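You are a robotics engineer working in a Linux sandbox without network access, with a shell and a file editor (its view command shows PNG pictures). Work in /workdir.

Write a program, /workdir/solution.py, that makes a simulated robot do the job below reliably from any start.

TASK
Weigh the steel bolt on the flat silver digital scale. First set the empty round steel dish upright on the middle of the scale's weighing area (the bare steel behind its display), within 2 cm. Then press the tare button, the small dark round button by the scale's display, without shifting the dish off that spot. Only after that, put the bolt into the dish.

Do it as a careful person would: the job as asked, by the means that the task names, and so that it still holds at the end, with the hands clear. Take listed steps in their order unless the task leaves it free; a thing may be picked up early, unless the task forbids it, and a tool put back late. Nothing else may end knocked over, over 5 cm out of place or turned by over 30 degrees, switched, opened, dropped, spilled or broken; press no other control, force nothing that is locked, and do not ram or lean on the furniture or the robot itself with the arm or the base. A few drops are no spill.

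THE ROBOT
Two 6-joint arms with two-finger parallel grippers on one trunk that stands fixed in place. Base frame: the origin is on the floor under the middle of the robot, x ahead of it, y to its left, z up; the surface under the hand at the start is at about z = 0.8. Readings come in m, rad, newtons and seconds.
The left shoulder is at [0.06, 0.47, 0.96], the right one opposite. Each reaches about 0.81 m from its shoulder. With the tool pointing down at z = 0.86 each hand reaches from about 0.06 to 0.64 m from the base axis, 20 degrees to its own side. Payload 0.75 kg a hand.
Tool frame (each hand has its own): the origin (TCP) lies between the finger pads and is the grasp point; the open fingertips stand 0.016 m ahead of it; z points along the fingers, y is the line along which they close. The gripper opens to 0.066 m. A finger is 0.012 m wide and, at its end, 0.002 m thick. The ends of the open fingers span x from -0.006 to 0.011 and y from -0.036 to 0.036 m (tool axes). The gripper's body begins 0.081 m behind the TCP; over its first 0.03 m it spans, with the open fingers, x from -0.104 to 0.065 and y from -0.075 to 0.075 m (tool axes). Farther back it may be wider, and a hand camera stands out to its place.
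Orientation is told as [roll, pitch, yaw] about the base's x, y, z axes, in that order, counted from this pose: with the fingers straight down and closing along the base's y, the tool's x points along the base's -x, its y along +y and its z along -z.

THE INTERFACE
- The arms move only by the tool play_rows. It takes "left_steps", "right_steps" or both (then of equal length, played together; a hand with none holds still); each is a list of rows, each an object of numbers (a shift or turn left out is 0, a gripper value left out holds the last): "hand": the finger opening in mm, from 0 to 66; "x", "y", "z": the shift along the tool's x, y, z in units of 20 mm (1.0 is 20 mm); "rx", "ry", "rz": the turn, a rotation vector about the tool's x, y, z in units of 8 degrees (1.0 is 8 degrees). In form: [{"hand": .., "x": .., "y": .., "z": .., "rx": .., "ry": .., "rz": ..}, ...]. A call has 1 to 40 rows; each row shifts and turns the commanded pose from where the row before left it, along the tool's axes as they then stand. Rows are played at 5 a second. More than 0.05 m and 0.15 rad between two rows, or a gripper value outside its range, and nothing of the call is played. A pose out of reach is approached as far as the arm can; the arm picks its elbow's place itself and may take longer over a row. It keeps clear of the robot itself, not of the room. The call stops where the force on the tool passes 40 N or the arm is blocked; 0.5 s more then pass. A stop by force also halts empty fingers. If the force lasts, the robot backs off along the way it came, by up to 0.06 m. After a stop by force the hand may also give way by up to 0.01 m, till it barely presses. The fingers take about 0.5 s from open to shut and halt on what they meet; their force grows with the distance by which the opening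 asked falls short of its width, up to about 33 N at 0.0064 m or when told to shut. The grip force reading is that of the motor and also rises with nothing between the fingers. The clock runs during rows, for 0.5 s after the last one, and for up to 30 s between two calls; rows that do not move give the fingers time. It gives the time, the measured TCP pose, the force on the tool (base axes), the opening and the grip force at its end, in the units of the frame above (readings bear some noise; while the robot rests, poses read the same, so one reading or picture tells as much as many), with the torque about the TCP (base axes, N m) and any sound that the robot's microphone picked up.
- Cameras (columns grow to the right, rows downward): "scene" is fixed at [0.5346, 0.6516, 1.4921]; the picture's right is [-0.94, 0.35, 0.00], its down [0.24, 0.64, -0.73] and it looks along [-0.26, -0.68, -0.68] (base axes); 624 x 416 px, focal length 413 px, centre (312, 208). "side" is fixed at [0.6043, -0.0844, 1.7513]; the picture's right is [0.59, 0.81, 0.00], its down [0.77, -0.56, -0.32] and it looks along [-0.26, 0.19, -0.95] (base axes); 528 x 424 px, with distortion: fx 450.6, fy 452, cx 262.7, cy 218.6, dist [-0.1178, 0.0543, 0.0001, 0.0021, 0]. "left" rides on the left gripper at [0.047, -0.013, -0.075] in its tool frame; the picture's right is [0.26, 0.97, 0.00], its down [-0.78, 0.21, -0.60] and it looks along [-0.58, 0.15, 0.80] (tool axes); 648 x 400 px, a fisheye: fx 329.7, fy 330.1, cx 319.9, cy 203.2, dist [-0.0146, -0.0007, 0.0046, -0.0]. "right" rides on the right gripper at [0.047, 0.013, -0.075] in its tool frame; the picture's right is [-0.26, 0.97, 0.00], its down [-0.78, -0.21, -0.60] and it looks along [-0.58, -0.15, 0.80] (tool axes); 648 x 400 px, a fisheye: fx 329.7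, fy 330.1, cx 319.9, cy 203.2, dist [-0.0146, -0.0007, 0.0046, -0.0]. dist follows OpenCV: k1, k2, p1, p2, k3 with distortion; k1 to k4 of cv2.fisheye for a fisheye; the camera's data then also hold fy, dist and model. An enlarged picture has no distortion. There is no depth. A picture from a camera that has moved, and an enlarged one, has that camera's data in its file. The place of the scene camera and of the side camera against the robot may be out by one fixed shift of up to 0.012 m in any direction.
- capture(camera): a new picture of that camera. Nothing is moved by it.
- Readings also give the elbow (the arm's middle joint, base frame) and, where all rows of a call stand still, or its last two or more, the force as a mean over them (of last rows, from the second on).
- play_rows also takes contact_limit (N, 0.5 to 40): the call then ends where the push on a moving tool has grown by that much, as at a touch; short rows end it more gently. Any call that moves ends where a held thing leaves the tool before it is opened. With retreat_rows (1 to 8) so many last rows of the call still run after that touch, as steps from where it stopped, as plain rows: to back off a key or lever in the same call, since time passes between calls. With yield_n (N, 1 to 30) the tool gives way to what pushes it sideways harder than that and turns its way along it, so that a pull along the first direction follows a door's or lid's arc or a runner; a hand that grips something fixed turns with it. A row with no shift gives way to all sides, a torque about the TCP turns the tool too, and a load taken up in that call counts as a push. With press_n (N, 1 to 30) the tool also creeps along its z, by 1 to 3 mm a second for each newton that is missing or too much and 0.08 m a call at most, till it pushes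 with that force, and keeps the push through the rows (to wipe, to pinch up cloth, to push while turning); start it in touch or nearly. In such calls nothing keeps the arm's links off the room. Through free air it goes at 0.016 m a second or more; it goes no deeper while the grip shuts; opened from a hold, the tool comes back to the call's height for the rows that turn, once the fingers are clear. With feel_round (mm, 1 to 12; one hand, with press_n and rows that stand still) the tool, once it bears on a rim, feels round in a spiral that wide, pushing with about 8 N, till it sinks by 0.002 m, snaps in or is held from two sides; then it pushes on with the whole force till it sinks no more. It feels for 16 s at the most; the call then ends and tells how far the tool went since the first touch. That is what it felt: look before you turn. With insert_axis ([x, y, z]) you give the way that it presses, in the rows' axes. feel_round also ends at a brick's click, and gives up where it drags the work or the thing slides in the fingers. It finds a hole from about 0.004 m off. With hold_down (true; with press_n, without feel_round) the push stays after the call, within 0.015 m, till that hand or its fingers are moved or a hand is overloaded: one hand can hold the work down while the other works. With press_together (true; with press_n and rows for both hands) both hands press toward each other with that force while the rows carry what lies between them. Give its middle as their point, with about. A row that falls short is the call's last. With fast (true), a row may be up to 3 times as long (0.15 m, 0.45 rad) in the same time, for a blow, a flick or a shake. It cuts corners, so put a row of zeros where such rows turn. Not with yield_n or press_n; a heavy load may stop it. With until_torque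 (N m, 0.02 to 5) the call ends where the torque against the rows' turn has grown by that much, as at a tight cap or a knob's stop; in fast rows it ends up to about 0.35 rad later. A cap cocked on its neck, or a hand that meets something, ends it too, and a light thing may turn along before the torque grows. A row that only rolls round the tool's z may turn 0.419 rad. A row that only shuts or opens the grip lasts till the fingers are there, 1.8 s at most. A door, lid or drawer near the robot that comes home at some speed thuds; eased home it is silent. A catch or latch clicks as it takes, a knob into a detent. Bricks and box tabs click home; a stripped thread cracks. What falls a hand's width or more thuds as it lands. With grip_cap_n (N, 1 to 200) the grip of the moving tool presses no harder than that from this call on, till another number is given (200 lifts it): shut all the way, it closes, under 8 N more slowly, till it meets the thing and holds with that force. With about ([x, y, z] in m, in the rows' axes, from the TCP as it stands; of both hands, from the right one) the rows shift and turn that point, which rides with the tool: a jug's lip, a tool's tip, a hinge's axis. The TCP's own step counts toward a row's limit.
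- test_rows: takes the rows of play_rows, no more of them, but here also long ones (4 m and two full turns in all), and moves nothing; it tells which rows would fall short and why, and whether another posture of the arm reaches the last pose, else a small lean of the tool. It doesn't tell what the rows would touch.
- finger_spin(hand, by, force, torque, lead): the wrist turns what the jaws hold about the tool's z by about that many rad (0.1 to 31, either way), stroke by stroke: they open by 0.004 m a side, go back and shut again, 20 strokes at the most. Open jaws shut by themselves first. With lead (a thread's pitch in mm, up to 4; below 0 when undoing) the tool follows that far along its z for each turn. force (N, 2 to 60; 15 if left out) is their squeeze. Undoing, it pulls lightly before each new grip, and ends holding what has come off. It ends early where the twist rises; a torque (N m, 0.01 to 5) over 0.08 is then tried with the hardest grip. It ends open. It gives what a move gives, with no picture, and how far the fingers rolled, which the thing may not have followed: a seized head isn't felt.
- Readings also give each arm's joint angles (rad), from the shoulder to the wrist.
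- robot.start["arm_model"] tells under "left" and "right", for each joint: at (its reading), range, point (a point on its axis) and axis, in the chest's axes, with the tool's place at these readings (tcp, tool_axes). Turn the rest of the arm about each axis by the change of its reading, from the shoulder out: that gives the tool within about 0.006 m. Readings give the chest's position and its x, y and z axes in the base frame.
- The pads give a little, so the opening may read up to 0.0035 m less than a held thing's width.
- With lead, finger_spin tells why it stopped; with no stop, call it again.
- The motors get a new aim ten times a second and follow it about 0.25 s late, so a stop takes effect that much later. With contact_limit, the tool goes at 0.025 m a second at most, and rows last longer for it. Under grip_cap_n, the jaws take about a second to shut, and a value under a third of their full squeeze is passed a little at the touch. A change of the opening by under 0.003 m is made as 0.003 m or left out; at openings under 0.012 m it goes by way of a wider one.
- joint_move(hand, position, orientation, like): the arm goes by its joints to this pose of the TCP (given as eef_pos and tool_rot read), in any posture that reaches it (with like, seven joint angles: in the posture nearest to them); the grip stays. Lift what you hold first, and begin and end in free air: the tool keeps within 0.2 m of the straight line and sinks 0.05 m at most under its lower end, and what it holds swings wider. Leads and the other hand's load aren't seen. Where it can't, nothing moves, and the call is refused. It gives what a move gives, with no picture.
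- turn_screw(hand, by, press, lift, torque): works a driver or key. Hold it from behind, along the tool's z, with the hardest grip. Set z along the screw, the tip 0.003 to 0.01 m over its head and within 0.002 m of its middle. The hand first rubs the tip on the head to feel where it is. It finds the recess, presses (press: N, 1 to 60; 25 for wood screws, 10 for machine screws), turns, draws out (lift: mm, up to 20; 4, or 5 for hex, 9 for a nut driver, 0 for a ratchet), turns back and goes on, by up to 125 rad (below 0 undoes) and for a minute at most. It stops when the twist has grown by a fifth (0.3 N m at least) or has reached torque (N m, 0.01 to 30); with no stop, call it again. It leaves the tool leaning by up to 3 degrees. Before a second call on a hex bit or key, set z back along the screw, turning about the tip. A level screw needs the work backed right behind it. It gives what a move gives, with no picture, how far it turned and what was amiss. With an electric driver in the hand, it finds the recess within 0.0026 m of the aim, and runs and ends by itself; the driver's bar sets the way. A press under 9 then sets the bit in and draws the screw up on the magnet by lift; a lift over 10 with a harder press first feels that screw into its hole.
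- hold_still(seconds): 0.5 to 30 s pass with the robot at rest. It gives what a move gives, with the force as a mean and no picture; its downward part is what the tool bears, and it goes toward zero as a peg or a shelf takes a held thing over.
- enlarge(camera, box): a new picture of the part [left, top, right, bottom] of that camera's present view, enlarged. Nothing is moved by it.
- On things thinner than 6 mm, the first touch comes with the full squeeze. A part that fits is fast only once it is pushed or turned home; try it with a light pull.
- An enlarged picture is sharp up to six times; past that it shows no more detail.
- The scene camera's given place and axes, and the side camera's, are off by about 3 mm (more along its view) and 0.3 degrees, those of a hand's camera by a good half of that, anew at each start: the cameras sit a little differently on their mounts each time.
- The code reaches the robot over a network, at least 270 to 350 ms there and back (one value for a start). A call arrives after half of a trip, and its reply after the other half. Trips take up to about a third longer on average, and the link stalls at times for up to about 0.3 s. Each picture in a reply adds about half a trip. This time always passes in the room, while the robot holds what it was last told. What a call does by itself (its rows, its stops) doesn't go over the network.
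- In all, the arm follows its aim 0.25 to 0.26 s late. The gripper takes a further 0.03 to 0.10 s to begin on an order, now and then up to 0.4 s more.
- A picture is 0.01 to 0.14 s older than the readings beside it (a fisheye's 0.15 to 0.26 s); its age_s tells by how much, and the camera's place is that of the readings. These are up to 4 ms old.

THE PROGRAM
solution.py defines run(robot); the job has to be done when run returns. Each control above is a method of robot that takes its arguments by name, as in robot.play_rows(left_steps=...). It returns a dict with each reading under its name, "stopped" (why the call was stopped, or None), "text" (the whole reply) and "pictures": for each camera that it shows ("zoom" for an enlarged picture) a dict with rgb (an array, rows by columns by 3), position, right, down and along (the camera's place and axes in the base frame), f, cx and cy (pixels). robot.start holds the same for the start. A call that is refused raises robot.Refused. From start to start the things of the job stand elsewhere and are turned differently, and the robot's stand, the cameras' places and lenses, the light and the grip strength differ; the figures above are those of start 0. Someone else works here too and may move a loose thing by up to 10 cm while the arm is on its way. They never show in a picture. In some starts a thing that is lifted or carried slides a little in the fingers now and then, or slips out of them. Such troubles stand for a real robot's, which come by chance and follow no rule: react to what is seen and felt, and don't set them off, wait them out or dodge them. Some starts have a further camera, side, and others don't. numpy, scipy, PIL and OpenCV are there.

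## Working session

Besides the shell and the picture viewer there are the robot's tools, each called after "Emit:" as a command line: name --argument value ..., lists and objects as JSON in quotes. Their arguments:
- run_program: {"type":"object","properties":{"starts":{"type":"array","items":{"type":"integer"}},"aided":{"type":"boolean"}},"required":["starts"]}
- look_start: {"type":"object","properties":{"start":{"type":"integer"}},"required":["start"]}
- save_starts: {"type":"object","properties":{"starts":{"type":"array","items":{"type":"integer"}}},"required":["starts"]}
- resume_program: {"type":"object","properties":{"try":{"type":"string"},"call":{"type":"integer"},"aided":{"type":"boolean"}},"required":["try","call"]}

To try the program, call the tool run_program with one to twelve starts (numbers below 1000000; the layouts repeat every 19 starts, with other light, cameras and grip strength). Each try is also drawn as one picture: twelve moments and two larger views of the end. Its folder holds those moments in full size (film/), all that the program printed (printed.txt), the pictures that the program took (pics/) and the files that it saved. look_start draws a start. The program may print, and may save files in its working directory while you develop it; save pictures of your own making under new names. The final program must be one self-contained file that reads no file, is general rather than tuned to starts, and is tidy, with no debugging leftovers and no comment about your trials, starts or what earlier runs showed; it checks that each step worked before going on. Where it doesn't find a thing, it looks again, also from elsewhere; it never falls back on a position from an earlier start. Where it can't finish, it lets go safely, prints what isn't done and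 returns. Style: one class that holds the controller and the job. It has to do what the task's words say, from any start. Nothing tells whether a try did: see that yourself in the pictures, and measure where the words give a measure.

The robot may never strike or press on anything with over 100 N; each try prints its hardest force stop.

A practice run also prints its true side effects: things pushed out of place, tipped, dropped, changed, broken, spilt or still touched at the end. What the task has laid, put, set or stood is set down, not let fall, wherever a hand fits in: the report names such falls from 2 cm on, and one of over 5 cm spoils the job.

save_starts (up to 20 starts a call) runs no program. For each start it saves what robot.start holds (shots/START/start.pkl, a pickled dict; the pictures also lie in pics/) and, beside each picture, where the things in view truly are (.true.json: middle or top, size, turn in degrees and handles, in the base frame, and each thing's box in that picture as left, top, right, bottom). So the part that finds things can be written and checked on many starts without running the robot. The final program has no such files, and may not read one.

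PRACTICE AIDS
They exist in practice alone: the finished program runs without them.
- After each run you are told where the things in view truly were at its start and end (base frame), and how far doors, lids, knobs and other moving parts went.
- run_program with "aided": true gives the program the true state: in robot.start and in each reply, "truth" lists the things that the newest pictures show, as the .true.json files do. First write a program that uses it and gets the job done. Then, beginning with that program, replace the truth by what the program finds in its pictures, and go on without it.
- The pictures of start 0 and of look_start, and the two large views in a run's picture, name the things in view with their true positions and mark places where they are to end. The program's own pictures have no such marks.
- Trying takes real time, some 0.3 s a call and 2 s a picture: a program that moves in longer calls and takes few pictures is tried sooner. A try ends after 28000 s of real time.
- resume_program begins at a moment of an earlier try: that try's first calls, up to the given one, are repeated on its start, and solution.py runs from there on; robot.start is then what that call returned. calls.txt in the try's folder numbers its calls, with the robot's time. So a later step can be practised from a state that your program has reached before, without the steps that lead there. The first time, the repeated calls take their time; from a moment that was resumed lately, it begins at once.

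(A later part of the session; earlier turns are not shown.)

View /workdir/runs/006_start24/film.png

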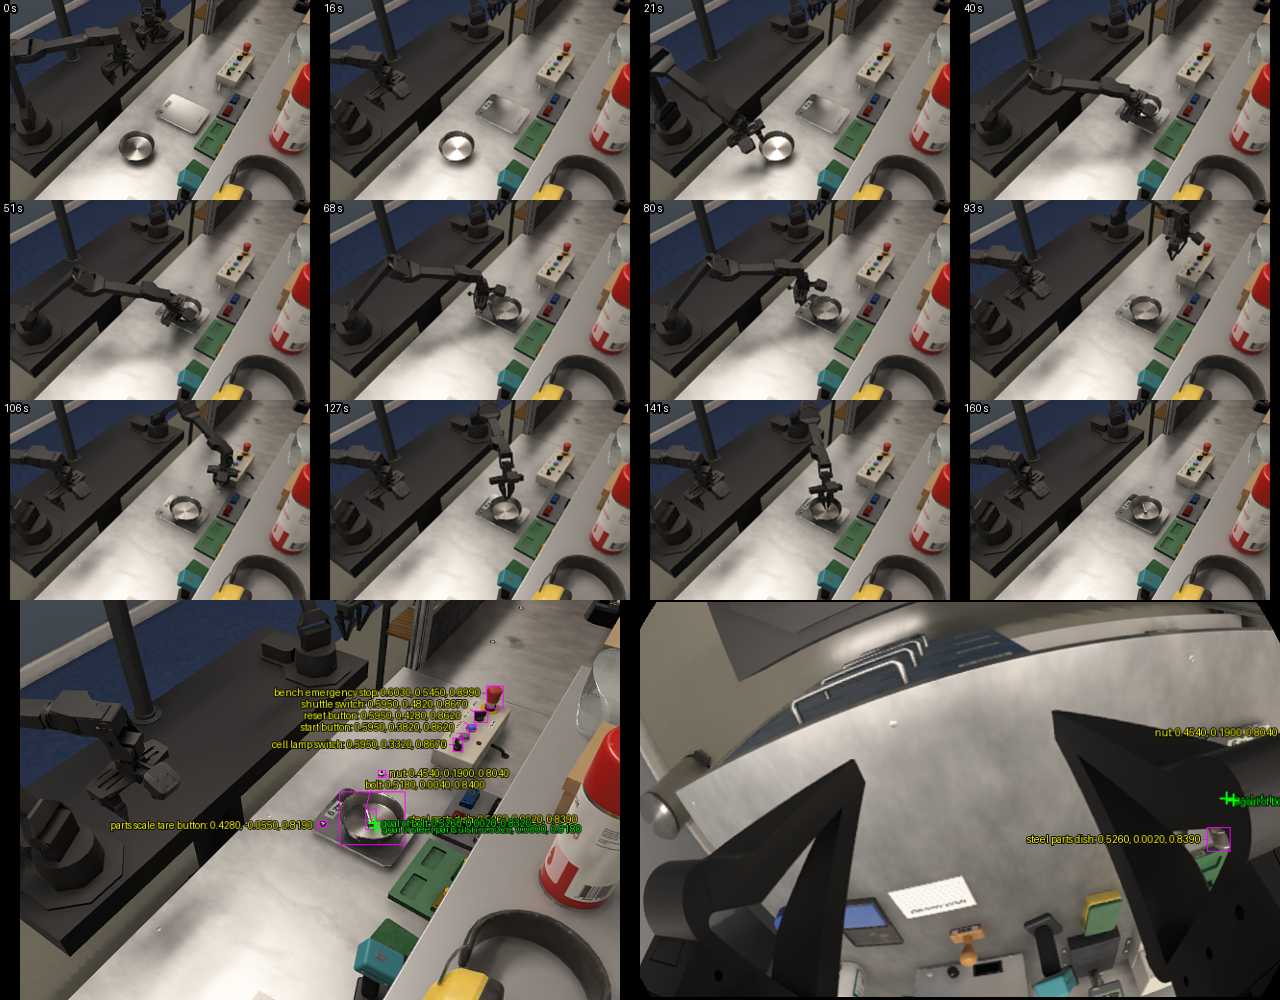

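```bash
cd /workdir && grep -v "feel/feel" runs/006_start23/trace.txt | cut -c1-170 | sed 's/bolt\[.*//; s/F=\[[^]]*\]//' | sed -n '12,75p'; echo; grep -v "feel/feel" runs/006_start35/trace.txt | cut -c1-200 | sed 's/F=\[[^]]*\]//; s/dish\[[^]]*\]//' | grep -A32 -m1 move_bolt
```

```text
6 t=16 move_dish/find_dish/overviews/park r p=[ 240.8 -379.5 1059. ]  op=0.0661  lag=[ 0.8  0.5 -1. ]
7 PIC[2] move_dish/find_dish/overviews/capture scene dish[0.321, -0.282, 0.821]t0 
    see_dish -> [ 335.2 -273.6  800. ] score=1.27 
8 t=19 move_dish/take_dish/view r p=[ 260.8 -305.9  984.3]  op=0.0661  lag=[ 1.6 -0.6  6.5]
9 PIC[3] move_dish/take_dish/capture right dish[0.321, -0.282, 0.821]t0 
    see_dish -> [ 321.8 -294.1  800. ] score=1.22 
10 t=21 move_dish/take_dish r p=[ 280.1 -367.9  889. ]  op=0.0451  lag=[2.2 2.2 6.1]
11 PIC[4] move_dish/take_dish/capture right dish[0.321, -0.282, 0.821]t0 
    see_dish -> [ 304.7 -288.7  800. ] score=0.52 
12 t=24 let_go/lift r p=[ 275.4 -369.   938.3]  op=0.0451  lag=[-2.5  1.1 -5.7]
13 t=28 inspect/view r p=[208.9  -8.9 983.5]  op=0.0661  lag=[ 0.9 -2.4  0.5]
14 PIC[5] inspect/look_at_scale/capture right dish[0.321, -0.282, 0.821]t0 
    see_scale -> ([311.2  -6.  818.4], rot[-1.9 -2.6  3.9]) score=1.50 
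    look_at_scale ->  ([303.7  -7.5 818. ], rot[-0.  -0.  -0.3]) skew rot[ 1.9  2.6 -4.1]
    see_dish -> None score=0.54 
    count_digits -> 1 
    inspect -> None centred=False tared=False loaded=False clicked=None
15 t=32 move_dish/find_dish/overviews/park r p=[ 241.7 -376.3 1058.5]  op=0.0661  lag=[ 1.7  3.7 -1.5]
16 PIC[6] move_dish/find_dish/overviews/capture scene dish[0.321, -0.282, 0.821]t0 
    see_dish -> [ 335.2 -273.7  800. ] score=1.28 
17 t=35 move_dish/take_dish/view r p=[ 259.8 -305.1  982.6]  op=0.0661  lag=[0.6 0.2 4.8]
18 PIC[7] move_dish/take_dish/capture right dish[0.321, -0.282, 0.821]t0 
    see_dish -> [ 321.6 -293.5  800. ] score=1.24 
19 t=38 move_dish/take_dish r p=[ 278.9 -367.5  888.1]  op=0.0451  lag=[1.2 2.  5.2]
20 PIC[8] move_dish/take_dish/capture right dish[0.321, -0.282, 0.821]t0 
    see_dish -> [ 303.8 -286.9  800. ] score=0.51 
    feel goal [ 286.6 -354.1  834. ]
27 t=49 move_dish/take_dish/grip/set_opening r p=[ 286.3 -353.6  835. ]  op=0.0046 
28 t=51 move_dish/lift r p=[ 278.7 -355.9  887.6]  op=0.0038  lag=[-5.   0.7 -8.4]
29 t=55 move_dish r p=[317.5 -80.6 882.3]  op=0.0038  lag=[ 2.1 -3.3  0.3]
    feel goal [315.4 -77.3 841. ]
37 t=67 move_dish/release/set_opening r p=[314.8 -76.3 852.7]  op=0.0357 
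38 t=70 move_dish/release r p=[ 309.9 -107.   916.3]  op=0.0357  lag=[ -2.1  -1.3 -13.4]
39 t=72 inspect/view r p=[210.1  -7.9 986.6]  op=0.0658  lag=[ 1.4 -0.9  3.6]
40 PIC[9] inspect/look_at_scale/capture right dish[0.317, 0.001, 0.839]t0 
    see_scale -> ([311.8  -7.3 814.8], rot[-2.5  0.1  3.2]) score=1.45 
    look_at_scale ->  ([312.1  -6.  818. ], rot[-0.  -0.  -0.3]) skew rot[ 2.5 -0.1 -3.5]
    see_dish -> [329.2  -5.3 818. ] score=1.05 
    count_digits -> 3 
    inspect -> None centred=True tared=False loaded=False clicked=None
41 t=75 press_tare/view r p=[223.7 -62.5 860.5]  op=0.0437  lag=[ -0.1  -0.8 -12.7]
42 PIC[10] press_tare/look_at_scale/capture right dish[0.317, 0.001, 0.839]t0 
    see_scale -> None score=0.31 
43 t=78 let_go/lift r p=[224.9 -63.9 929. ]  op=0.0437  lag=[  1.1  -2.2 -15. ]
44 t=82 inspect/find_scale/overviews/park r p=[ 240.8 -378.7 1055.2]  op=0.0658  lag=[ 0.8  1.3 -4.8]
45 PIC[11] inspect/find_scale/overviews/capture scene dish[0.317, 0.001, 0.839]t0 
    see_scale -> ([315.8   7.9 818.1], rot[ 0.  -0.1 -0.3]) score=1.47 
46 t=86 inspect/view r p=[222.6   7.2 985.2]  op=0.0658  lag=[ 1.8 -1.2  2.2]
47 PIC[12] inspect/look_at_scale/capture right dish[0.317, 0.001, 0.839]t0 
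    see_scale -> ([312.4  -8.5 813.5], rot[-3.2 -0.1  3. ]) score=1.51 
    look_at_scale ->  ([311.5  -4.1 818. ], rot[-0.  -0.  -0.3]) skew rot[ 3.2  0.  -3.3]
    see_dish -> [327.8  -3.2 818. ] score=1.21 
    count_digits -> 3 
    inspect -> None centred=True tared=False loaded=False clicked=None
48 t=89 press_tare/view r p=[222.3 -59.6 861.9]  op=0.0437  lag=[ -0.9   0.2 -11.3]
49 PIC[13] press_tare/look_at_scale/capture right dish[0.317, 0.001, 0.839]t0 
    see_scale -> None score=0.45 
50 t=92 let_go/lift r p=[222.8 -61.9 928.7]  op=0.0437  lag=[ -0.4  -2.1 -15.3]
51 t=96 inspect/find_scale/overviews/park r p=[ 239.1 -380.3 1056.6]  op=0.0658  lag=[-0.9 -0.3 -3.4]
52 PIC[14] inspect/find_scale/overviews/capture scene dish[0.317, 0.001, 0.839]t0 
    see_scale -> ([315.8   7.9 818.1], rot[ 0.  -0.1 -0.3]) score=1.46 
53 t=101 inspect/view r p=[222.8   5.9 985.7]  op=0.0658  lag=[ 2.  -2.4  2.7]
54 PIC[15] inspect/look_at_scale/capture right dish[0.317, 0.001, 0.839]t0 
    see_scale -> ([312.1  -8.3 812.3], rot[-2.9  1.   3.1]) score=1.53 

48 t=88 move_bolt/find_bolt/overviews/park r p=[ 241.8 -378.2 1060.2]  op=0.0657  lag=[1.8 1.8 0.2]
49 PIC[8] move_bolt/find_bolt/overviews/capture scene t0 bolt[0.479, 0.174, 0.809]t0
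    see_strips -> ([528.3 437.8 808.5], [480.3 164.8 808.5], [361.8 -36.2 808.5]) score=0.40 
50 t=93 move_bolt/find_bolt/view l p=[491.6 436.4 998.4]  op=0.0661  lag=[-1.7 -1.4 -0.1]
51 PIC[9] move_bolt/find_bolt/capture left t0 bolt[0.479, 0.174, 0.809]t0
    see_strips -> ([530.5 362.  808.5], [500.5 354.5 808.5], [518.5 477.5 808.5]) score=0.20 
52 PIC[10] move_bolt/find_bolt/see_bolt/see_thread/enlarge/enlarge left t0 bolt[0.479, 0.174, 0.809]t0
    see_thread -> None score=0.33 
53 PIC[11] move_bolt/find_bolt/see_bolt/see_thread/enlarge/enlarge left t0 bolt[0.479, 0.174, 0.809]t0
    see_thread -> None score=0.32 
54 PIC[12] move_bolt/find_bolt/see_bolt/see_thread/enlarge/enlarge left t0 bolt[0.479, 0.174, 0.809]t0
    see_thread -> None score=0.27 
55 t=98 move_bolt/find_bolt/view l p=[ 445.8  167.2 1002.1]  op=0.0661  lag=[0.5 2.4 3.6]
56 PIC[13] move_bolt/find_bolt/capture left t0 bolt[0.479, 0.174, 0.809]t0
    see_strips -> ([473.5 165.5 808.5], [437.5 119.  808.5], [572.5 249.5 808.5]) score=0.45 
57 PIC[14] move_bolt/find_bolt/see_bolt/see_thread/enlarge/enlarge left t0 bolt[0.479, 0.174, 0.809]t0
    see_thread -> ([475.6 165.6 808.5], 176) score=0.61 
58 t=102 move_bolt/take_bolt/view l p=[476.6 164.9 917.2]  op=0.03  lag=[ 1.  -0.7  8.7]
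59 PIC[15] move_bolt/take_bolt/capture left t0 bolt[0.479, 0.174, 0.809]t0
60 PIC[16] move_bolt/take_bolt/see_thread/enlarge/enlarge left t0 bolt[0.479, 0.174, 0.809]t0
    see_thread -> ([478.7 168.7 808.5], 0) score=0.60 
61 t=105 move_bolt/take_bolt/view l p=[479.2 166.6 864. ]  op=0.03  lag=[ 0.5 -2.1  7.5]
62 PIC[17] move_bolt/take_bolt/capture left t0 bolt[0.491, 0.267, 0.809]t0
63 PIC[18] move_bolt/take_bolt/see_thread/enlarge/enlarge left t0 bolt[0.491, 0.267, 0.809]t0
    see_thread -> None score=0.13 
64 t=108 let_go/lift l p=[476.9 168.9 926.6]  op=0.03  lag=[ -1.8   0.2 -17.4]
65 t=111 inspect/view l p=[321.9  61.6 968.7]  op=0.0661  lag=[  0.8   1.8 -14.3]
66 PIC[19] inspect/look_at_scale/capture left t0 bolt[0.491, 0.267, 0.809]t0
    see_scale -> ([414.3  50.2 814.7], rot[-0.4 -1.2  3.5]) score=1.44 
    look_at_scale ->  ([410.2  46.1 818. ], rot[-0.   0.   0.1]) skew rot[ 0.4  1.2 -3.4]
    see_dish -> [418.6  48.1 818. ] score=0.88 
    count_digits -> 1 
    see_strips -> ([483.5  99.9 840.5], [467.   47.4 840.5], [404.  110.4 840.5]) score=0.39 
```

```bash
cd /workdir; wc -l dev/main.py; cat dev/build.sh; cat dev/tail.py
```

```text
649 dev/main.py
#!/bin/sh
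cd /workdir/dev; if [ "$1" = debug ]; then cat main.py tail.py > ../solution.py; else cp main.py ../solution.py; fi


# ---- development only
import pickle, sys, time
class Proxy:
    def __init__(s, robot):
        s.r=robot; s.start=robot.start; s.Refused=robot.Refused; s.log=[]; s.now=robot.start; s.lines=[]; s.n=0; s.truth=robot.start.get('truth')
    def where(s):
        f=sys._getframe(2); names=[]
        while f and f.f_code.co_name!='run':
            if f.f_code.co_name not in('play','move','look','wrapped'): names.append(f.f_code.co_name)
            f=f.f_back
        return '/'.join(names[::-1])
    def play_rows(s,**k):
        r=s.r.play_rows(**k); s.now=r; s.n+=1; h='left' if 'left_steps' in k else 'right'
        s.lines.append(f"{s.n} t={r['time_s']:.0f} {s.where()} {h[0]} p={np.round(np.array(r[h+'_eef_pos'])*1e3,1)} F={r[h+'_contact_force']} op={r[h+'_opening']} "+' '.join(l for l in r['text'].split('\n') if not l.startswith(('left','right','chest','time'))))
        return r
    def pic(s,r,cam,zoom):
        s.n+=1; tag=s.where()
        s.log.append(dict(n=s.n,tag=tag,cam=cam,zoom=zoom,pic=dict(list(r['pictures'].values())[0]),truth=r.get('truth'),now={k:v for k,v in s.now.items() if k not in('pictures','truth','text')}))
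        s.lines.append(f"{s.n} PIC[{len(s.log)-1}] {tag} {cam} "+' '.join(f"{t['name'][-4:]}{t['centre']}t{t.get('tilt')}" for t in r.get('truth') or [] if t['name'] in('bolt','steel parts dish')))
        return r
    def capture(s,**k): return s.pic(s.r.capture(**k),k['camera'],False)
    def enlarge(s,**k): return s.pic(s.r.enlarge(**k),k['camera'],True)
def run(robot):
    P=Proxy(robot); W=BoltWeigher(P)
    def fmt(v):
        if isinstance(v,np.ndarray): return str(np.round(v*1e3,1)) if v.ndim==1 else 'rot'+str(np.round(Rotation.from_matrix(v).as_rotvec(degrees=True),1))
        if isinstance(v,(tuple,list)): return '('+', '.join(map(fmt,v))+')'
        return str(v)
    def wrap(name,extra=lambda:''):
        fn=getattr(W,name)
        def wrapped(*a,**k):
            loc={}
            def prof(fr,ev,arg):
                if ev=='return' and fr.f_code.co_name==name: loc.update(fr.f_locals)
            sys.setprofile(prof) if name.startswith('see') or name in('inspect',) else None
            try: v=fn(*a,**k)
            finally: sys.setprofile(None)
            sc=loc.get('score'); sc=f" score={np.max(sc):.2f}" if sc is not None else ''
            P.lines.append(f"    {name} -> {fmt(v) if not isinstance(v,dict) else ''}{sc} {extra()}"); return v
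        setattr(W,name,wrapped)
    for n in('see_scale','see_dish','see_strips','see_thread','count_digits'): wrap(n)
    wrap('look_at_scale',lambda:fmt(W.scale)+' skew '+fmt(W.skew))
    wrap('inspect',lambda:f'centred={W.centred} tared={W.tared} loaded={W.loaded} clicked={W.clicked}')
    mv=W.move
    def move(hand,*a,**k):
        mv(hand,*a,**k); P.lines[-1]+=' lag='+fmt(W.position(hand)-W.aim[hand][0])
    W.move=move
    fe=W.feel
    def feel(hand,goal,*a,**k):
        P.lines.append('    feel goal '+fmt(np.array(goal))); return fe(hand,goal,*a,**k)
    W.feel=feel
    try: W.run()
    finally:
        pickle.dump(P.log,open('log2.pkl','wb')); open('trace.txt','w').write('\n'.join(P.lines)+'\n')
```

```bash
cd /workdir; sed -n 1,420p dev/main.py
```

```text
"""Weigh a bolt: set the dish on the scale, press tare, then put the bolt into the dish.

Lengths are in metres and places in the base frame. The fixed cameras tell roughly where things
are; a hand's own camera guides each grasp and the press, and every set-down ends on touch.
"""
import cv2
import numpy as np
from scipy.ndimage import gaussian_filter1d, maximum_filter
from scipy.spatial.transform import Rotation

UP = np.array([0.0, 0.0, 1.0])
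TOOL_DOWN = np.diag([-1.0, 1.0, -1.0])
SIDE = {'left': 1, 'right': -1}
WRIST_BACK = 0.2  # from the TCP back to the wrist
WRIST_REACH = 0.575  # from the shoulder to the wrist, with the elbow still bent
FINGERTIP = np.array([0.005, 0.0, 0.016])  # of the shut fingers, in the tool frame
SAG = 0.006  # how far a sinking hand stays above its command

BENCH_Z = 0.800
SCALE_Z = 0.818
SCALE_HALF = (0.109, 0.084)
# Parts of the scale, from the middle of its top, with x pointing from the display to the back.
PAN = np.array([0.018, 0.0, 0.0])
BUTTON = np.array([-0.086, -0.055, 0.003])
BUTTON_RADIUS = 0.009
DISPLAY = np.array([-0.086, 0.0, 0.0])
DISPLAY_HALF = (0.012, 0.030)
RIM_RADIUS, RIM_HEIGHT = 0.0735, 0.042
FLOOR_RADIUS, FLOOR_HEIGHT = 0.063, 0.014
WALL_RADIUS, WALL_HEIGHT, WALL_SLANT = 0.070, 0.034, 20  # where the dish is gripped; degrees
BOLT_AXIS = 0.0085  # above what the bolt lies on

MAX_STEPS = 16


class BoltWeigher:
    def __init__(self, robot):
        self.robot = robot
        self.readings = robot.start
        self.fixed_cameras = [name for name in ('scene', 'side') if name in robot.start['pictures']]
        self.aim = {hand: self.pose(hand) for hand in SIDE}
        self.parked = set()
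        self.hand = 'right'  # the hand that worked last
        self.holding = False
        self.scale = None  # the middle of its top, and its axes
        self.skew = np.eye(3)  # how the hand is truly turned against its readings
        self.last_dish = None
        self.clicked = None  # None until the button has been pressed with the dish in place
        self.centred = self.tared = self.loaded = False

    # ---------------------------------------------------------------- the job

    def run(self):
        """Look at the scale, do the first step that is still open, and look again."""
        for _ in range(MAX_STEPS):
            try:
                self.inspect()
                if not self.centred:
                    self.move_dish()
                elif not self.tared:
                    self.press_tare()
                elif not self.loaded:
                    self.move_bolt()
                else:
                    break
            except (RuntimeError, self.robot.Refused) as trouble:
                print(f'Trouble: {trouble}')
                self.let_go()
        try:
            self.park(*SIDE)
        except (RuntimeError, self.robot.Refused) as trouble:
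            print(f'The hands are not parked: {trouble}')
        steps = {'setting the dish on the middle of the scale': self.centred,
                 'taring the scale': self.tared, 'putting the bolt into the dish': self.loaded}
        left = [step for step, done in steps.items() if not done]
        print('Not done: ' + ', '.join(left) if left else 'Done: the bolt is on the tared scale.')

    def inspect(self):
        """See from above the scale which of the steps hold."""
        if self.scale is None:
            self.find_scale()
        middle, axes = self.scale
        self.view(self.hand, middle, axes @ TOOL_DOWN, [-0.095, 0, 0.165])
        pic = self.look_at_scale()
        dish = self.see_dish(pic, self.on_scale(PAN), 0.05, SCALE_Z, 0.65)
        offset = np.inf if dish is None else np.linalg.norm((dish - self.on_scale(PAN))[:2])
        self.centred = offset < (0.011 if self.clicked is None else 0.016)
        digits = self.count_digits(pic)
        if self.tared:
            bolt = self.see_bolt(pic, self.on_scale(PAN) + (FLOOR_HEIGHT + BOLT_AXIS) * UP, 0.07)
            self.loaded = bolt is not None and self.in_dish(bolt[0])
        elif self.centred and self.clicked is not None:
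            self.tared = digits == 1 if digits else self.clicked

    def move_dish(self):
        """Take the dish by its wall and set it on the middle of the weighing area."""
        if not self.loaded:
            self.clicked, self.tared = None, False
        hand, axes = self.take_dish(self.find_dish())
        depth = self.position(hand)[2] - self.last_dish[2]
        height = max(self.last_dish[2] + 0.047, SCALE_Z + 0.029) + depth
        self.lift(hand, height)
        self.check_hold(hand, 'dish', 0.001)
        axes = self.turn('z', -30 * SIDE[hand]) @ axes
        goal = self.grip_point(hand, self.on_scale(PAN), self.skew @ axes)
        self.move(hand, [*goal[:2], height], axes, step=0.02)
        self.check_hold(hand, 'dish', 0.001)
        self.feel(hand, [*goal[:2], SCALE_Z + depth - 0.012], 0.022, 0.0025)
        self.release(hand, 36)

    def take_dish(self, dish):
        """Grip the wall on the hand's own side; gives the hand and how it is turned."""
        hand = 'left' if dish[1] > self.scale[0][1] + 0.06 else 'right'
        for pitch in (0, 10, 20, 30):
            axes = self.turn('x', -WALL_SLANT * SIDE[hand]) @ self.turn('y', -pitch) @ TOOL_DOWN
            if self.in_reach(hand, self.grip_point(hand, self.on_scale(PAN), axes) + 0.03 * UP, axes):
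                break
        axes = self.turn('z', 30 * SIDE[hand]) @ axes
        self.view(hand, dish + RIM_HEIGHT * UP, axes, [-0.05, -0.015 * SIDE[hand], 0.15])
        dish = self.see_dish(self.look(hand), dish, 0.12, dish[2], 0.55)
        if dish is None:
            raise RuntimeError('the hand does not see the dish')
        stayed = self.last_dish is not None and np.linalg.norm(dish - self.last_dish) < 0.01
        self.last_dish = dish
        self.move(hand, self.grip_point(hand, dish, axes) - 0.052 * axes[:, 2], axes, opening=45)
        close = self.see_dish(self.look(hand), dish, 0.10, dish[2], 0.3)
        if close is not None and np.linalg.norm(close - dish) < 0.015:
            dish = (dish + close) / 2
        elif not stayed:
            raise RuntimeError('the dish is no longer where it was')
        goal = self.grip_point(hand, dish, axes)
        self.feel(hand, goal, 0.034, 0.006, axes[:, 2])
        if self.position(hand)[2] > goal[2] + 0.010:
            raise RuntimeError('a finger met something above the dish wall')
        self.grip(hand, 'dish', 0.001)
        return hand, axes

    def grip_point(self, hand, dish, axes):
        outward = SIDE[hand] * axes[:, 1] * [1, 1, 0]
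        return dish + WALL_RADIUS * outward / np.linalg.norm(outward) + WALL_HEIGHT * UP

    def press_tare(self):
        """Press the middle of the button with the shut fingers, no deeper than its click."""
        hand = 'right'
        axes = self.scale[1] @ self.turn('z', 28) @ self.turn('y', -8) @ TOOL_DOWN
        axes = self.view(hand, self.on_scale(BUTTON), axes, FINGERTIP + [0, 0, 0.036], opening=44)
        self.look_at_scale()
        self.set_opening(hand, 0)
        goal = self.on_scale(BUTTON) - self.skew @ axes @ FINGERTIP
        self.feel(hand, goal - 0.010 * UP, 0.020, 0.0015, firm=9.0)
        self.clicked = 'click' in self.readings['text']
        self.lift(hand, goal[2] + 0.05)

    def move_bolt(self):
        """Take the bolt by its shank and lay it on the floor of the dish."""
        hand, bolt = self.find_bolt()
        if self.in_dish(bolt[0]):
            return
        self.take_bolt(hand, *bolt)
        outward = (self.on_scale(PAN) - self.shoulder(hand)) * [1, 1, 0]
        distance = np.linalg.norm(outward)
        goal = self.on_scale(PAN) - outward / distance * np.clip(distance - 0.6, 0, 0.015)
        axes = self.turn('z', np.degrees(np.arctan2(outward[1], outward[0]))) @ TOOL_DOWN
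        _, axes = self.lean(hand, goal + 0.08 * UP, axes, np.zeros(3))
        height = SCALE_Z + RIM_HEIGHT + 0.034 + 0.03 * np.hypot(*axes[:2, 2])
        self.lift(hand, height)
        self.check_hold(hand, 'bolt', 0.005)
        self.move(hand, [*goal[:2], height - 0.003], axes, step=0.02)
        self.check_hold(hand, 'bolt', 0.005)
        floor = SCALE_Z + FLOOR_HEIGHT
        self.feel(hand, [*goal[:2], floor + 0.008], 0.024, 0.002)
        if self.position(hand)[2] > floor + 0.036:
            raise RuntimeError('the bolt met something above the floor of the dish')
        self.release(hand, 26)

    def take_bolt(self, hand, bolt, yaw):
        """Come down over the bolt in two looks, feel for the ground beside it and grip."""
        outward = bolt - self.shoulder(hand)
        forward = np.degrees(np.arctan2(outward[1], outward[0]))
        for distance in (0.10, 0.048):
            axes = self.turn('z', forward + (yaw - forward + 90) % 180 - 90) @ TOOL_DOWN
            _, axes = self.lean(hand, bolt + 0.06 * UP, axes, np.zeros(3))
            self.view(hand, bolt, axes, [0, 0, distance], opening=30)
            seen = self.see_thread(self.look(hand), bolt)
            if seen is None or np.linalg.norm(seen[0] - bolt) > 0.025:
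                raise RuntimeError('the bolt is no longer where it was')
            bolt, yaw = seen
        tips = np.array([(x, y, 0.016) for x in (-0.006, 0.011) for y in (-0.017, 0.017)]) @ axes.T
        touch = bolt - BOLT_AXIS * UP - tips[:, 2].min() * UP - axes @ [0.0025, 0, 0.008] * [1, 1, 0]
        self.feel(hand, touch - 0.007 * UP, 0.025, 0.002)
        if self.position(hand)[2] > touch[2] + 0.006:
            raise RuntimeError('a finger met something beside the bolt')
        self.grip(hand, 'bolt', 0.005)

    def on_scale(self, point):
        return self.scale[0] + self.scale[1] @ point

    def over_scale(self, point):
        return (np.abs((point - self.scale[0]) @ self.scale[1])[:2] < SCALE_HALF).all()

    def in_dish(self, point):
        return self.centred and np.linalg.norm((point - self.on_scale(PAN))[:2]) < FLOOR_RADIUS

    # ---------------------------------------------------------------- searching

    def overviews(self):
        """Pictures of the bench with the part that each is good for: fixed cameras, then hands."""
        self.park(*SIDE)
        for camera in self.fixed_cameras:
            yield self.look(camera), np.array([0.42, 0.0, BENCH_Z]), (0.26, 0.46)
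        for hand, side in SIDE.items():
            for x, y in ((0.32, 0.28), (0.32, 0.08), (0.49, 0.08), (0.49, 0.28)):
                spot = np.array([x, side * y, BENCH_Z])
                self.view(hand, spot, TOOL_DOWN, [-0.06, 0, 0.23])
                yield self.look(hand), spot, 0.16

    def find_scale(self):
        for pic, spot, half in self.overviews():
            scale = self.see_scale(pic, spot, half)
            if scale is not None:
                yaw = np.degrees(np.arctan2(scale[1][1, 0], scale[1][0, 0]))
                self.scale = np.array([*scale[0][:2], SCALE_Z]), self.turn('z', yaw)
                return
        raise RuntimeError('the scale is nowhere to be seen')

    def find_dish(self):
        for pic, spot, half in self.overviews():
            for ground in (BENCH_Z, SCALE_Z):
                dish = self.see_dish(pic, spot, half, ground, 0.8)
                if dish is not None:
                    return np.array([*dish[:2], SCALE_Z if self.over_scale(dish) else BENCH_Z])
        raise RuntimeError('the dish is nowhere to be seen')

    def find_bolt(self):
        """The hand on the bolt's side, and the bolt's place and direction as that hand sees them."""
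        for pic, spot, half in self.overviews():
            for place in self.see_strips(pic, spot + BOLT_AXIS * UP, half)[:2]:
                hand = 'left' if place[1] > self.scale[0][1] - 0.06 else 'right'
                self.view(hand, place, TOOL_DOWN, [-0.035, 0, 0.19])
                bolt = self.see_bolt(self.look(hand), place, 0.12)
                if bolt is not None:
                    return hand, bolt
        raise RuntimeError('the bolt is nowhere to be seen')

    def look_at_scale(self):
        """Measure the scale from the hand; gives the picture, with its camera set right by it."""
        pic = self.look(self.hand)
        scale = self.see_scale(pic, self.on_scale(DISPLAY), 0.16)
        if scale is None:
            self.scale = None
            raise RuntimeError('the hand does not see the scale')
        middle, axes = scale
        error = Rotation.from_matrix(self.scale[1] @ axes.T).as_rotvec()
        self.skew = Rotation.from_rotvec(error.clip(-0.16, 0.16)).as_matrix()
        tcp = self.position(self.hand)
        self.scale = (np.array([*(tcp + self.skew @ (middle - tcp))[:2], SCALE_Z]), self.skew @ axes)
        pic.update({key: self.skew @ pic[key] for key in ('right', 'down', 'along')},
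                   position=self.scale[0] + self.skew @ (pic['position'] - middle))
        return pic

    # ---------------------------------------------------------------- recognising

    def see_scale(self, pic, spot, half):
        """The scale's middle and axes, known by the round button beside the green display."""
        res = 0.0012
        points, light, green, seen = self.plan(pic, [*spot[:2], SCALE_Z], half, res)
        field = self.edges(light, seen, 1.5)
        buttons = self.peaks(self.roundness(field, BUTTON_RADIUS / res), 5, 300)
        if not len(buttons):
            return None
        parts = [self.outline(BUTTON, [BUTTON_RADIUS] * 2, BUTTON_RADIUS, 0.002),
                 self.outline(DISPLAY, DISPLAY_HALF, 0.0, 0.003),
                 self.outline(np.zeros(3), SCALE_HALF, 0.019, 0.008)]
        yaws = np.arange(0, 360, 4)
        turns = np.exp(1j * np.radians(yaws))[:, None]

        def along(image, part):
            offsets = (part[0] - BUTTON) @ [1, 1j, 0] * turns / res
            rows = np.rint(buttons[:, :1, None] + offsets.real).astype(int)
            columns = np.rint(buttons[:, 1:, None] + offsets.imag).astype(int)
            return image[rows.clip(0, image.shape[0] - 1), columns.clip(0, image.shape[1] - 1)]

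        button, display, body = ((along(field, part) / (part[1] @ [1, 1j, 0] * turns) ** 2).real.mean(-1)
                                 for part in parts)
        inside, outside = (np.median(along(green, self.outline(DISPLAY, size, 0.0, 0.004)), -1)
                           for size in ((0.008, 0.025), (0.017, 0.036)))
        tint = np.clip((inside - outside) / 0.06, 0, 1) * (inside < np.median(green[seen]) + 0.25)
        score = (tint + 0.2) * button.clip(0) * (0.3 + display + body)
        best, yaw = np.unravel_index(np.argmax(score), score.shape)
        if score[best, yaw] < 0.6:
            return None
        axes = self.turn('z', yaws[yaw])
        middle = points[tuple(buttons[best])] - axes @ BUTTON * [1, 1, 0]
        tilt = 0.07 if pic['camera'] in SIDE else 0.005
        for count in (2, 3):
            middle, axes = self.fit(pic, parts[:count], middle, axes, [0.05, 0.05, tilt / 5, tilt, tilt, 0.3])
        return middle, axes

    def see_dish(self, pic, spot, half, ground, least):
        """The middle of a dish that stands at height ground, known by its rim and its floor."""
        res, score, parts = 0.0015, 0, []
        for radius, height, weight in ((RIM_RADIUS, RIM_HEIGHT, 1.0), (FLOOR_RADIUS, FLOOR_HEIGHT, 0.7)):
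            points, light, _, seen = self.plan(pic, [*spot[:2], ground + height], np.add(half, 0.08), res)
            score += weight * self.blur(self.roundness(self.edges(light, seen, 1.0), radius / res), 1.0)
            parts.append(self.outline(height * UP, [radius] * 2, radius, 0.004))
        if score.max() < least:
            return None
        middle = np.array([*points.reshape(-1, 3)[np.argmax(score)][:2], ground])
        tilt = 0.03 if pic['camera'] in SIDE else 0.005
        middle, _ = self.fit(pic, parts, middle, np.eye(3), [0.05, 0.05, tilt / 10, tilt, tilt, 0.01])
        return np.array([*middle[:2], ground])

    def count_digits(self, pic):
        """How many digits the display shows, by the width of its text; None if it can't be read."""
        res = 0.0005
        _, light, _, seen = self.plan(pic, self.on_scale(DISPLAY), (0.009, 0.029), res, self.scale[1])
        ink = cv2.morphologyEx(light, cv2.MORPH_BLACKHAT, np.ones((15, 15)))
        columns = np.flatnonzero((ink > max(ink.max() / 2, 0.1)).sum(0) > 2)
        if not seen.all() or len(columns) < 10:
            return None
        return 1 + int(np.searchsorted([0.035, 0.047], np.ptp(columns) * res))

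    def see_strips(self, pic, spot, half):
        """Places that look like the bolt from afar, likeliest first: glinting strips on plain ground."""
        res = 0.0015
        points, light, green, seen = self.plan(pic, spot, half, res)
        ground = cv2.medianBlur((45 * light).astype(np.uint8), 25) / 45
        relief = cv2.morphologyEx(np.abs(light - ground), cv2.MORPH_CLOSE, np.ones((3, 3)))
        glint = cv2.morphologyEx(light, cv2.MORPH_TOPHAT, np.ones((7, 7)))
        busy = np.where(seen, sum(cue ** 2 / (cue ** 2 + 0.14 ** 2) for cue in (relief, glint)) / 2, 0.12)
        score = np.zeros_like(busy)
        for yaw in range(0, 180, 15):
            core = [self.patch_mean(busy, res, yaw, (x, 0), (0.0085, 0.0055)) for x in (-0.017, 0, 0.017)]
            flanks = [self.patch_mean(busy, res, yaw, (0, y), (0.025, 0.004)) for y in (-0.017, 0.017)]
            ends = [self.patch_mean(busy, res, yaw, (x, 0), (0.006, 0.006)) for x in (-0.043, 0.043)]
            score = np.maximum(score, np.min(core, 0) - 0.6 * sum(flanks) - 0.4 * sum(ends))
        score -= 3 * self.blur(np.abs(green - np.median(green)), 6)
        return [points[tuple(peak)] for peak in self.peaks(score - 0.15, 31, 3)]

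    def see_bolt(self, pic, spot, half):
        """The first strip in a hand's picture that shows a thread when enlarged."""
        for place in self.see_strips(pic, spot, half):
            bolt = self.see_thread(pic, place)
            if bolt is not None:
                return bolt
        return None

    def see_thread(self, pic, spot):
        """Enlarge the spot; gives the middle and direction (degrees) of a thread there, or None."""
        res, shrink = 0.0002, 5
        zoom = self.enlarge(pic, spot, 0.045)
        if zoom is None:
            return None
        points, light, _, seen = self.plan(zoom, spot, 0.05, res)
        gx, gy = np.gradient(light - self.blur(light, 1.5))
        coarse = sum(slope ** 2 for slope in np.gradient(self.blur(light, 3)))
        power = self.blur(gx * gx + gy * gy + 0.3 * coarse, 4) + 0.008 ** 2
        ribs = (self.blur(gx * gx - gy * gy, 4) + 2j * self.blur(gx * gy, 4)) / power * seen
        yaws = np.arange(0, 180, 4)
        score = np.array([self.patch_mean((ribs[::shrink, ::shrink] * np.exp(-2j * np.radians(yaw))).real.copy(),
                                          res * shrink, yaw, (0, 0), (0.025, 0.0045)) for yaw in yaws])
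        yaw, row, column = np.unravel_index(np.argmax(score), score.shape)
        if score.max() < 0.35:
            return None
        ray = points[row * shrink, column * shrink] - zoom['position']
        for ground, lies_there in ((SCALE_Z + FLOOR_HEIGHT, self.in_dish), (SCALE_Z, self.over_scale),
                                   (BENCH_Z, lambda point: True)):
            middle = zoom['position'] + ray * (ground + BOLT_AXIS - zoom['position'][2]) / ray[2]
            if lies_there(middle):
                return middle, yaws[yaw]

    # ---------------------------------------------------------------- pictures

    def look(self, camera):
        return self.prepare(self.robot.capture(camera=camera)['pictures'][camera], camera)

    def enlarge(self, pic, spot, radius):
        """An enlarged picture of a spot in pic, in the same frame as pic; None if it is out of view."""
        size = radius * pic['f'] / np.linalg.norm(spot - pic['position'])
        box = np.clip(self.project(pic, spot) + [[-size], [size]], 0, pic['rgb'].shape[1::-1])
        if np.ptp(box, axis=0).min() < size:
            return None
        reply = self.robot.enlarge(camera=pic['camera'], box=[int(edge) for edge in box.flat])
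        zoom = self.prepare(reply['pictures']['zoom'], pic['camera'])
        correction = np.array([pic['right'], pic['down'], pic['along']]).T @ pic['given_axes']
        zoom.update({key: correction @ zoom[key] for key in ('right', 'down', 'along')},
                    position=pic['position'])
        return zoom

    def prepare(self, pic, camera):
        """The picture with a mask of what the hand's own fingers leave clear."""
        clear = np.ones(pic['rgb'].shape[:2], np.uint8)
        for side in (-1, 1) if camera in SIDE else ():
            position, axes = self.pose(camera)
            pad = self.readings[f'{camera}_opening'] / 2
            tip = [(x, side * (pad + y), 0.017) for x in (-0.007, 0.012) for y in (-0.001, 0.003)]
            root = [(x, side * (pad + y), -0.06) for x in (-0.03, 0.024) for y in (0.0, 0.048)]
            pixels = self.project(pic, position + np.linspace(tip, root, 8).reshape(-1, 3) @ axes.T)
            cv2.fillConvexPoly(clear, cv2.convexHull(pixels.clip(-2e4, 2e4).astype(np.int32)), 0)
        return dict(pic, camera=camera, clear=clear,
                    given_axes=np.array([pic['right'], pic['down'], pic['along']]))

    @staticmethod
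    def project(pic, points):
        """Pixels (column, row) of points given in the base frame."""
        axes = np.array([pic['right'], pic['down'], pic['along']])
        x, y, z = np.moveaxis((points - pic['position']) @ axes.T, -1, 0)
        if pic.get('model') == 'fisheye':
            r = np.hypot(x, y) + 1e-9
            angle = np.arctan2(r, z)
            gain = angle * np.polyval([*pic['dist'][::-1], 1], angle ** 2) / r
            x, y = x * gain, y * gain
        else:
            x, y = x / np.maximum(z, 1e-3), y / np.maximum(z, 1e-3)
            if 'dist' in pic:
                k1, k2, p1, p2, k3 = pic['dist']
                r2 = np.minimum(x * x + y * y, 1.0)
                gain = np.polyval([k3, k2, k1, 1], r2)
                x, y = (x * gain + 2 * p1 * x * y + p2 * (r2 + 2 * x * x),
                        y * gain + 2 * p2 * x * y + p1 * (r2 + 2 * y * y))
```

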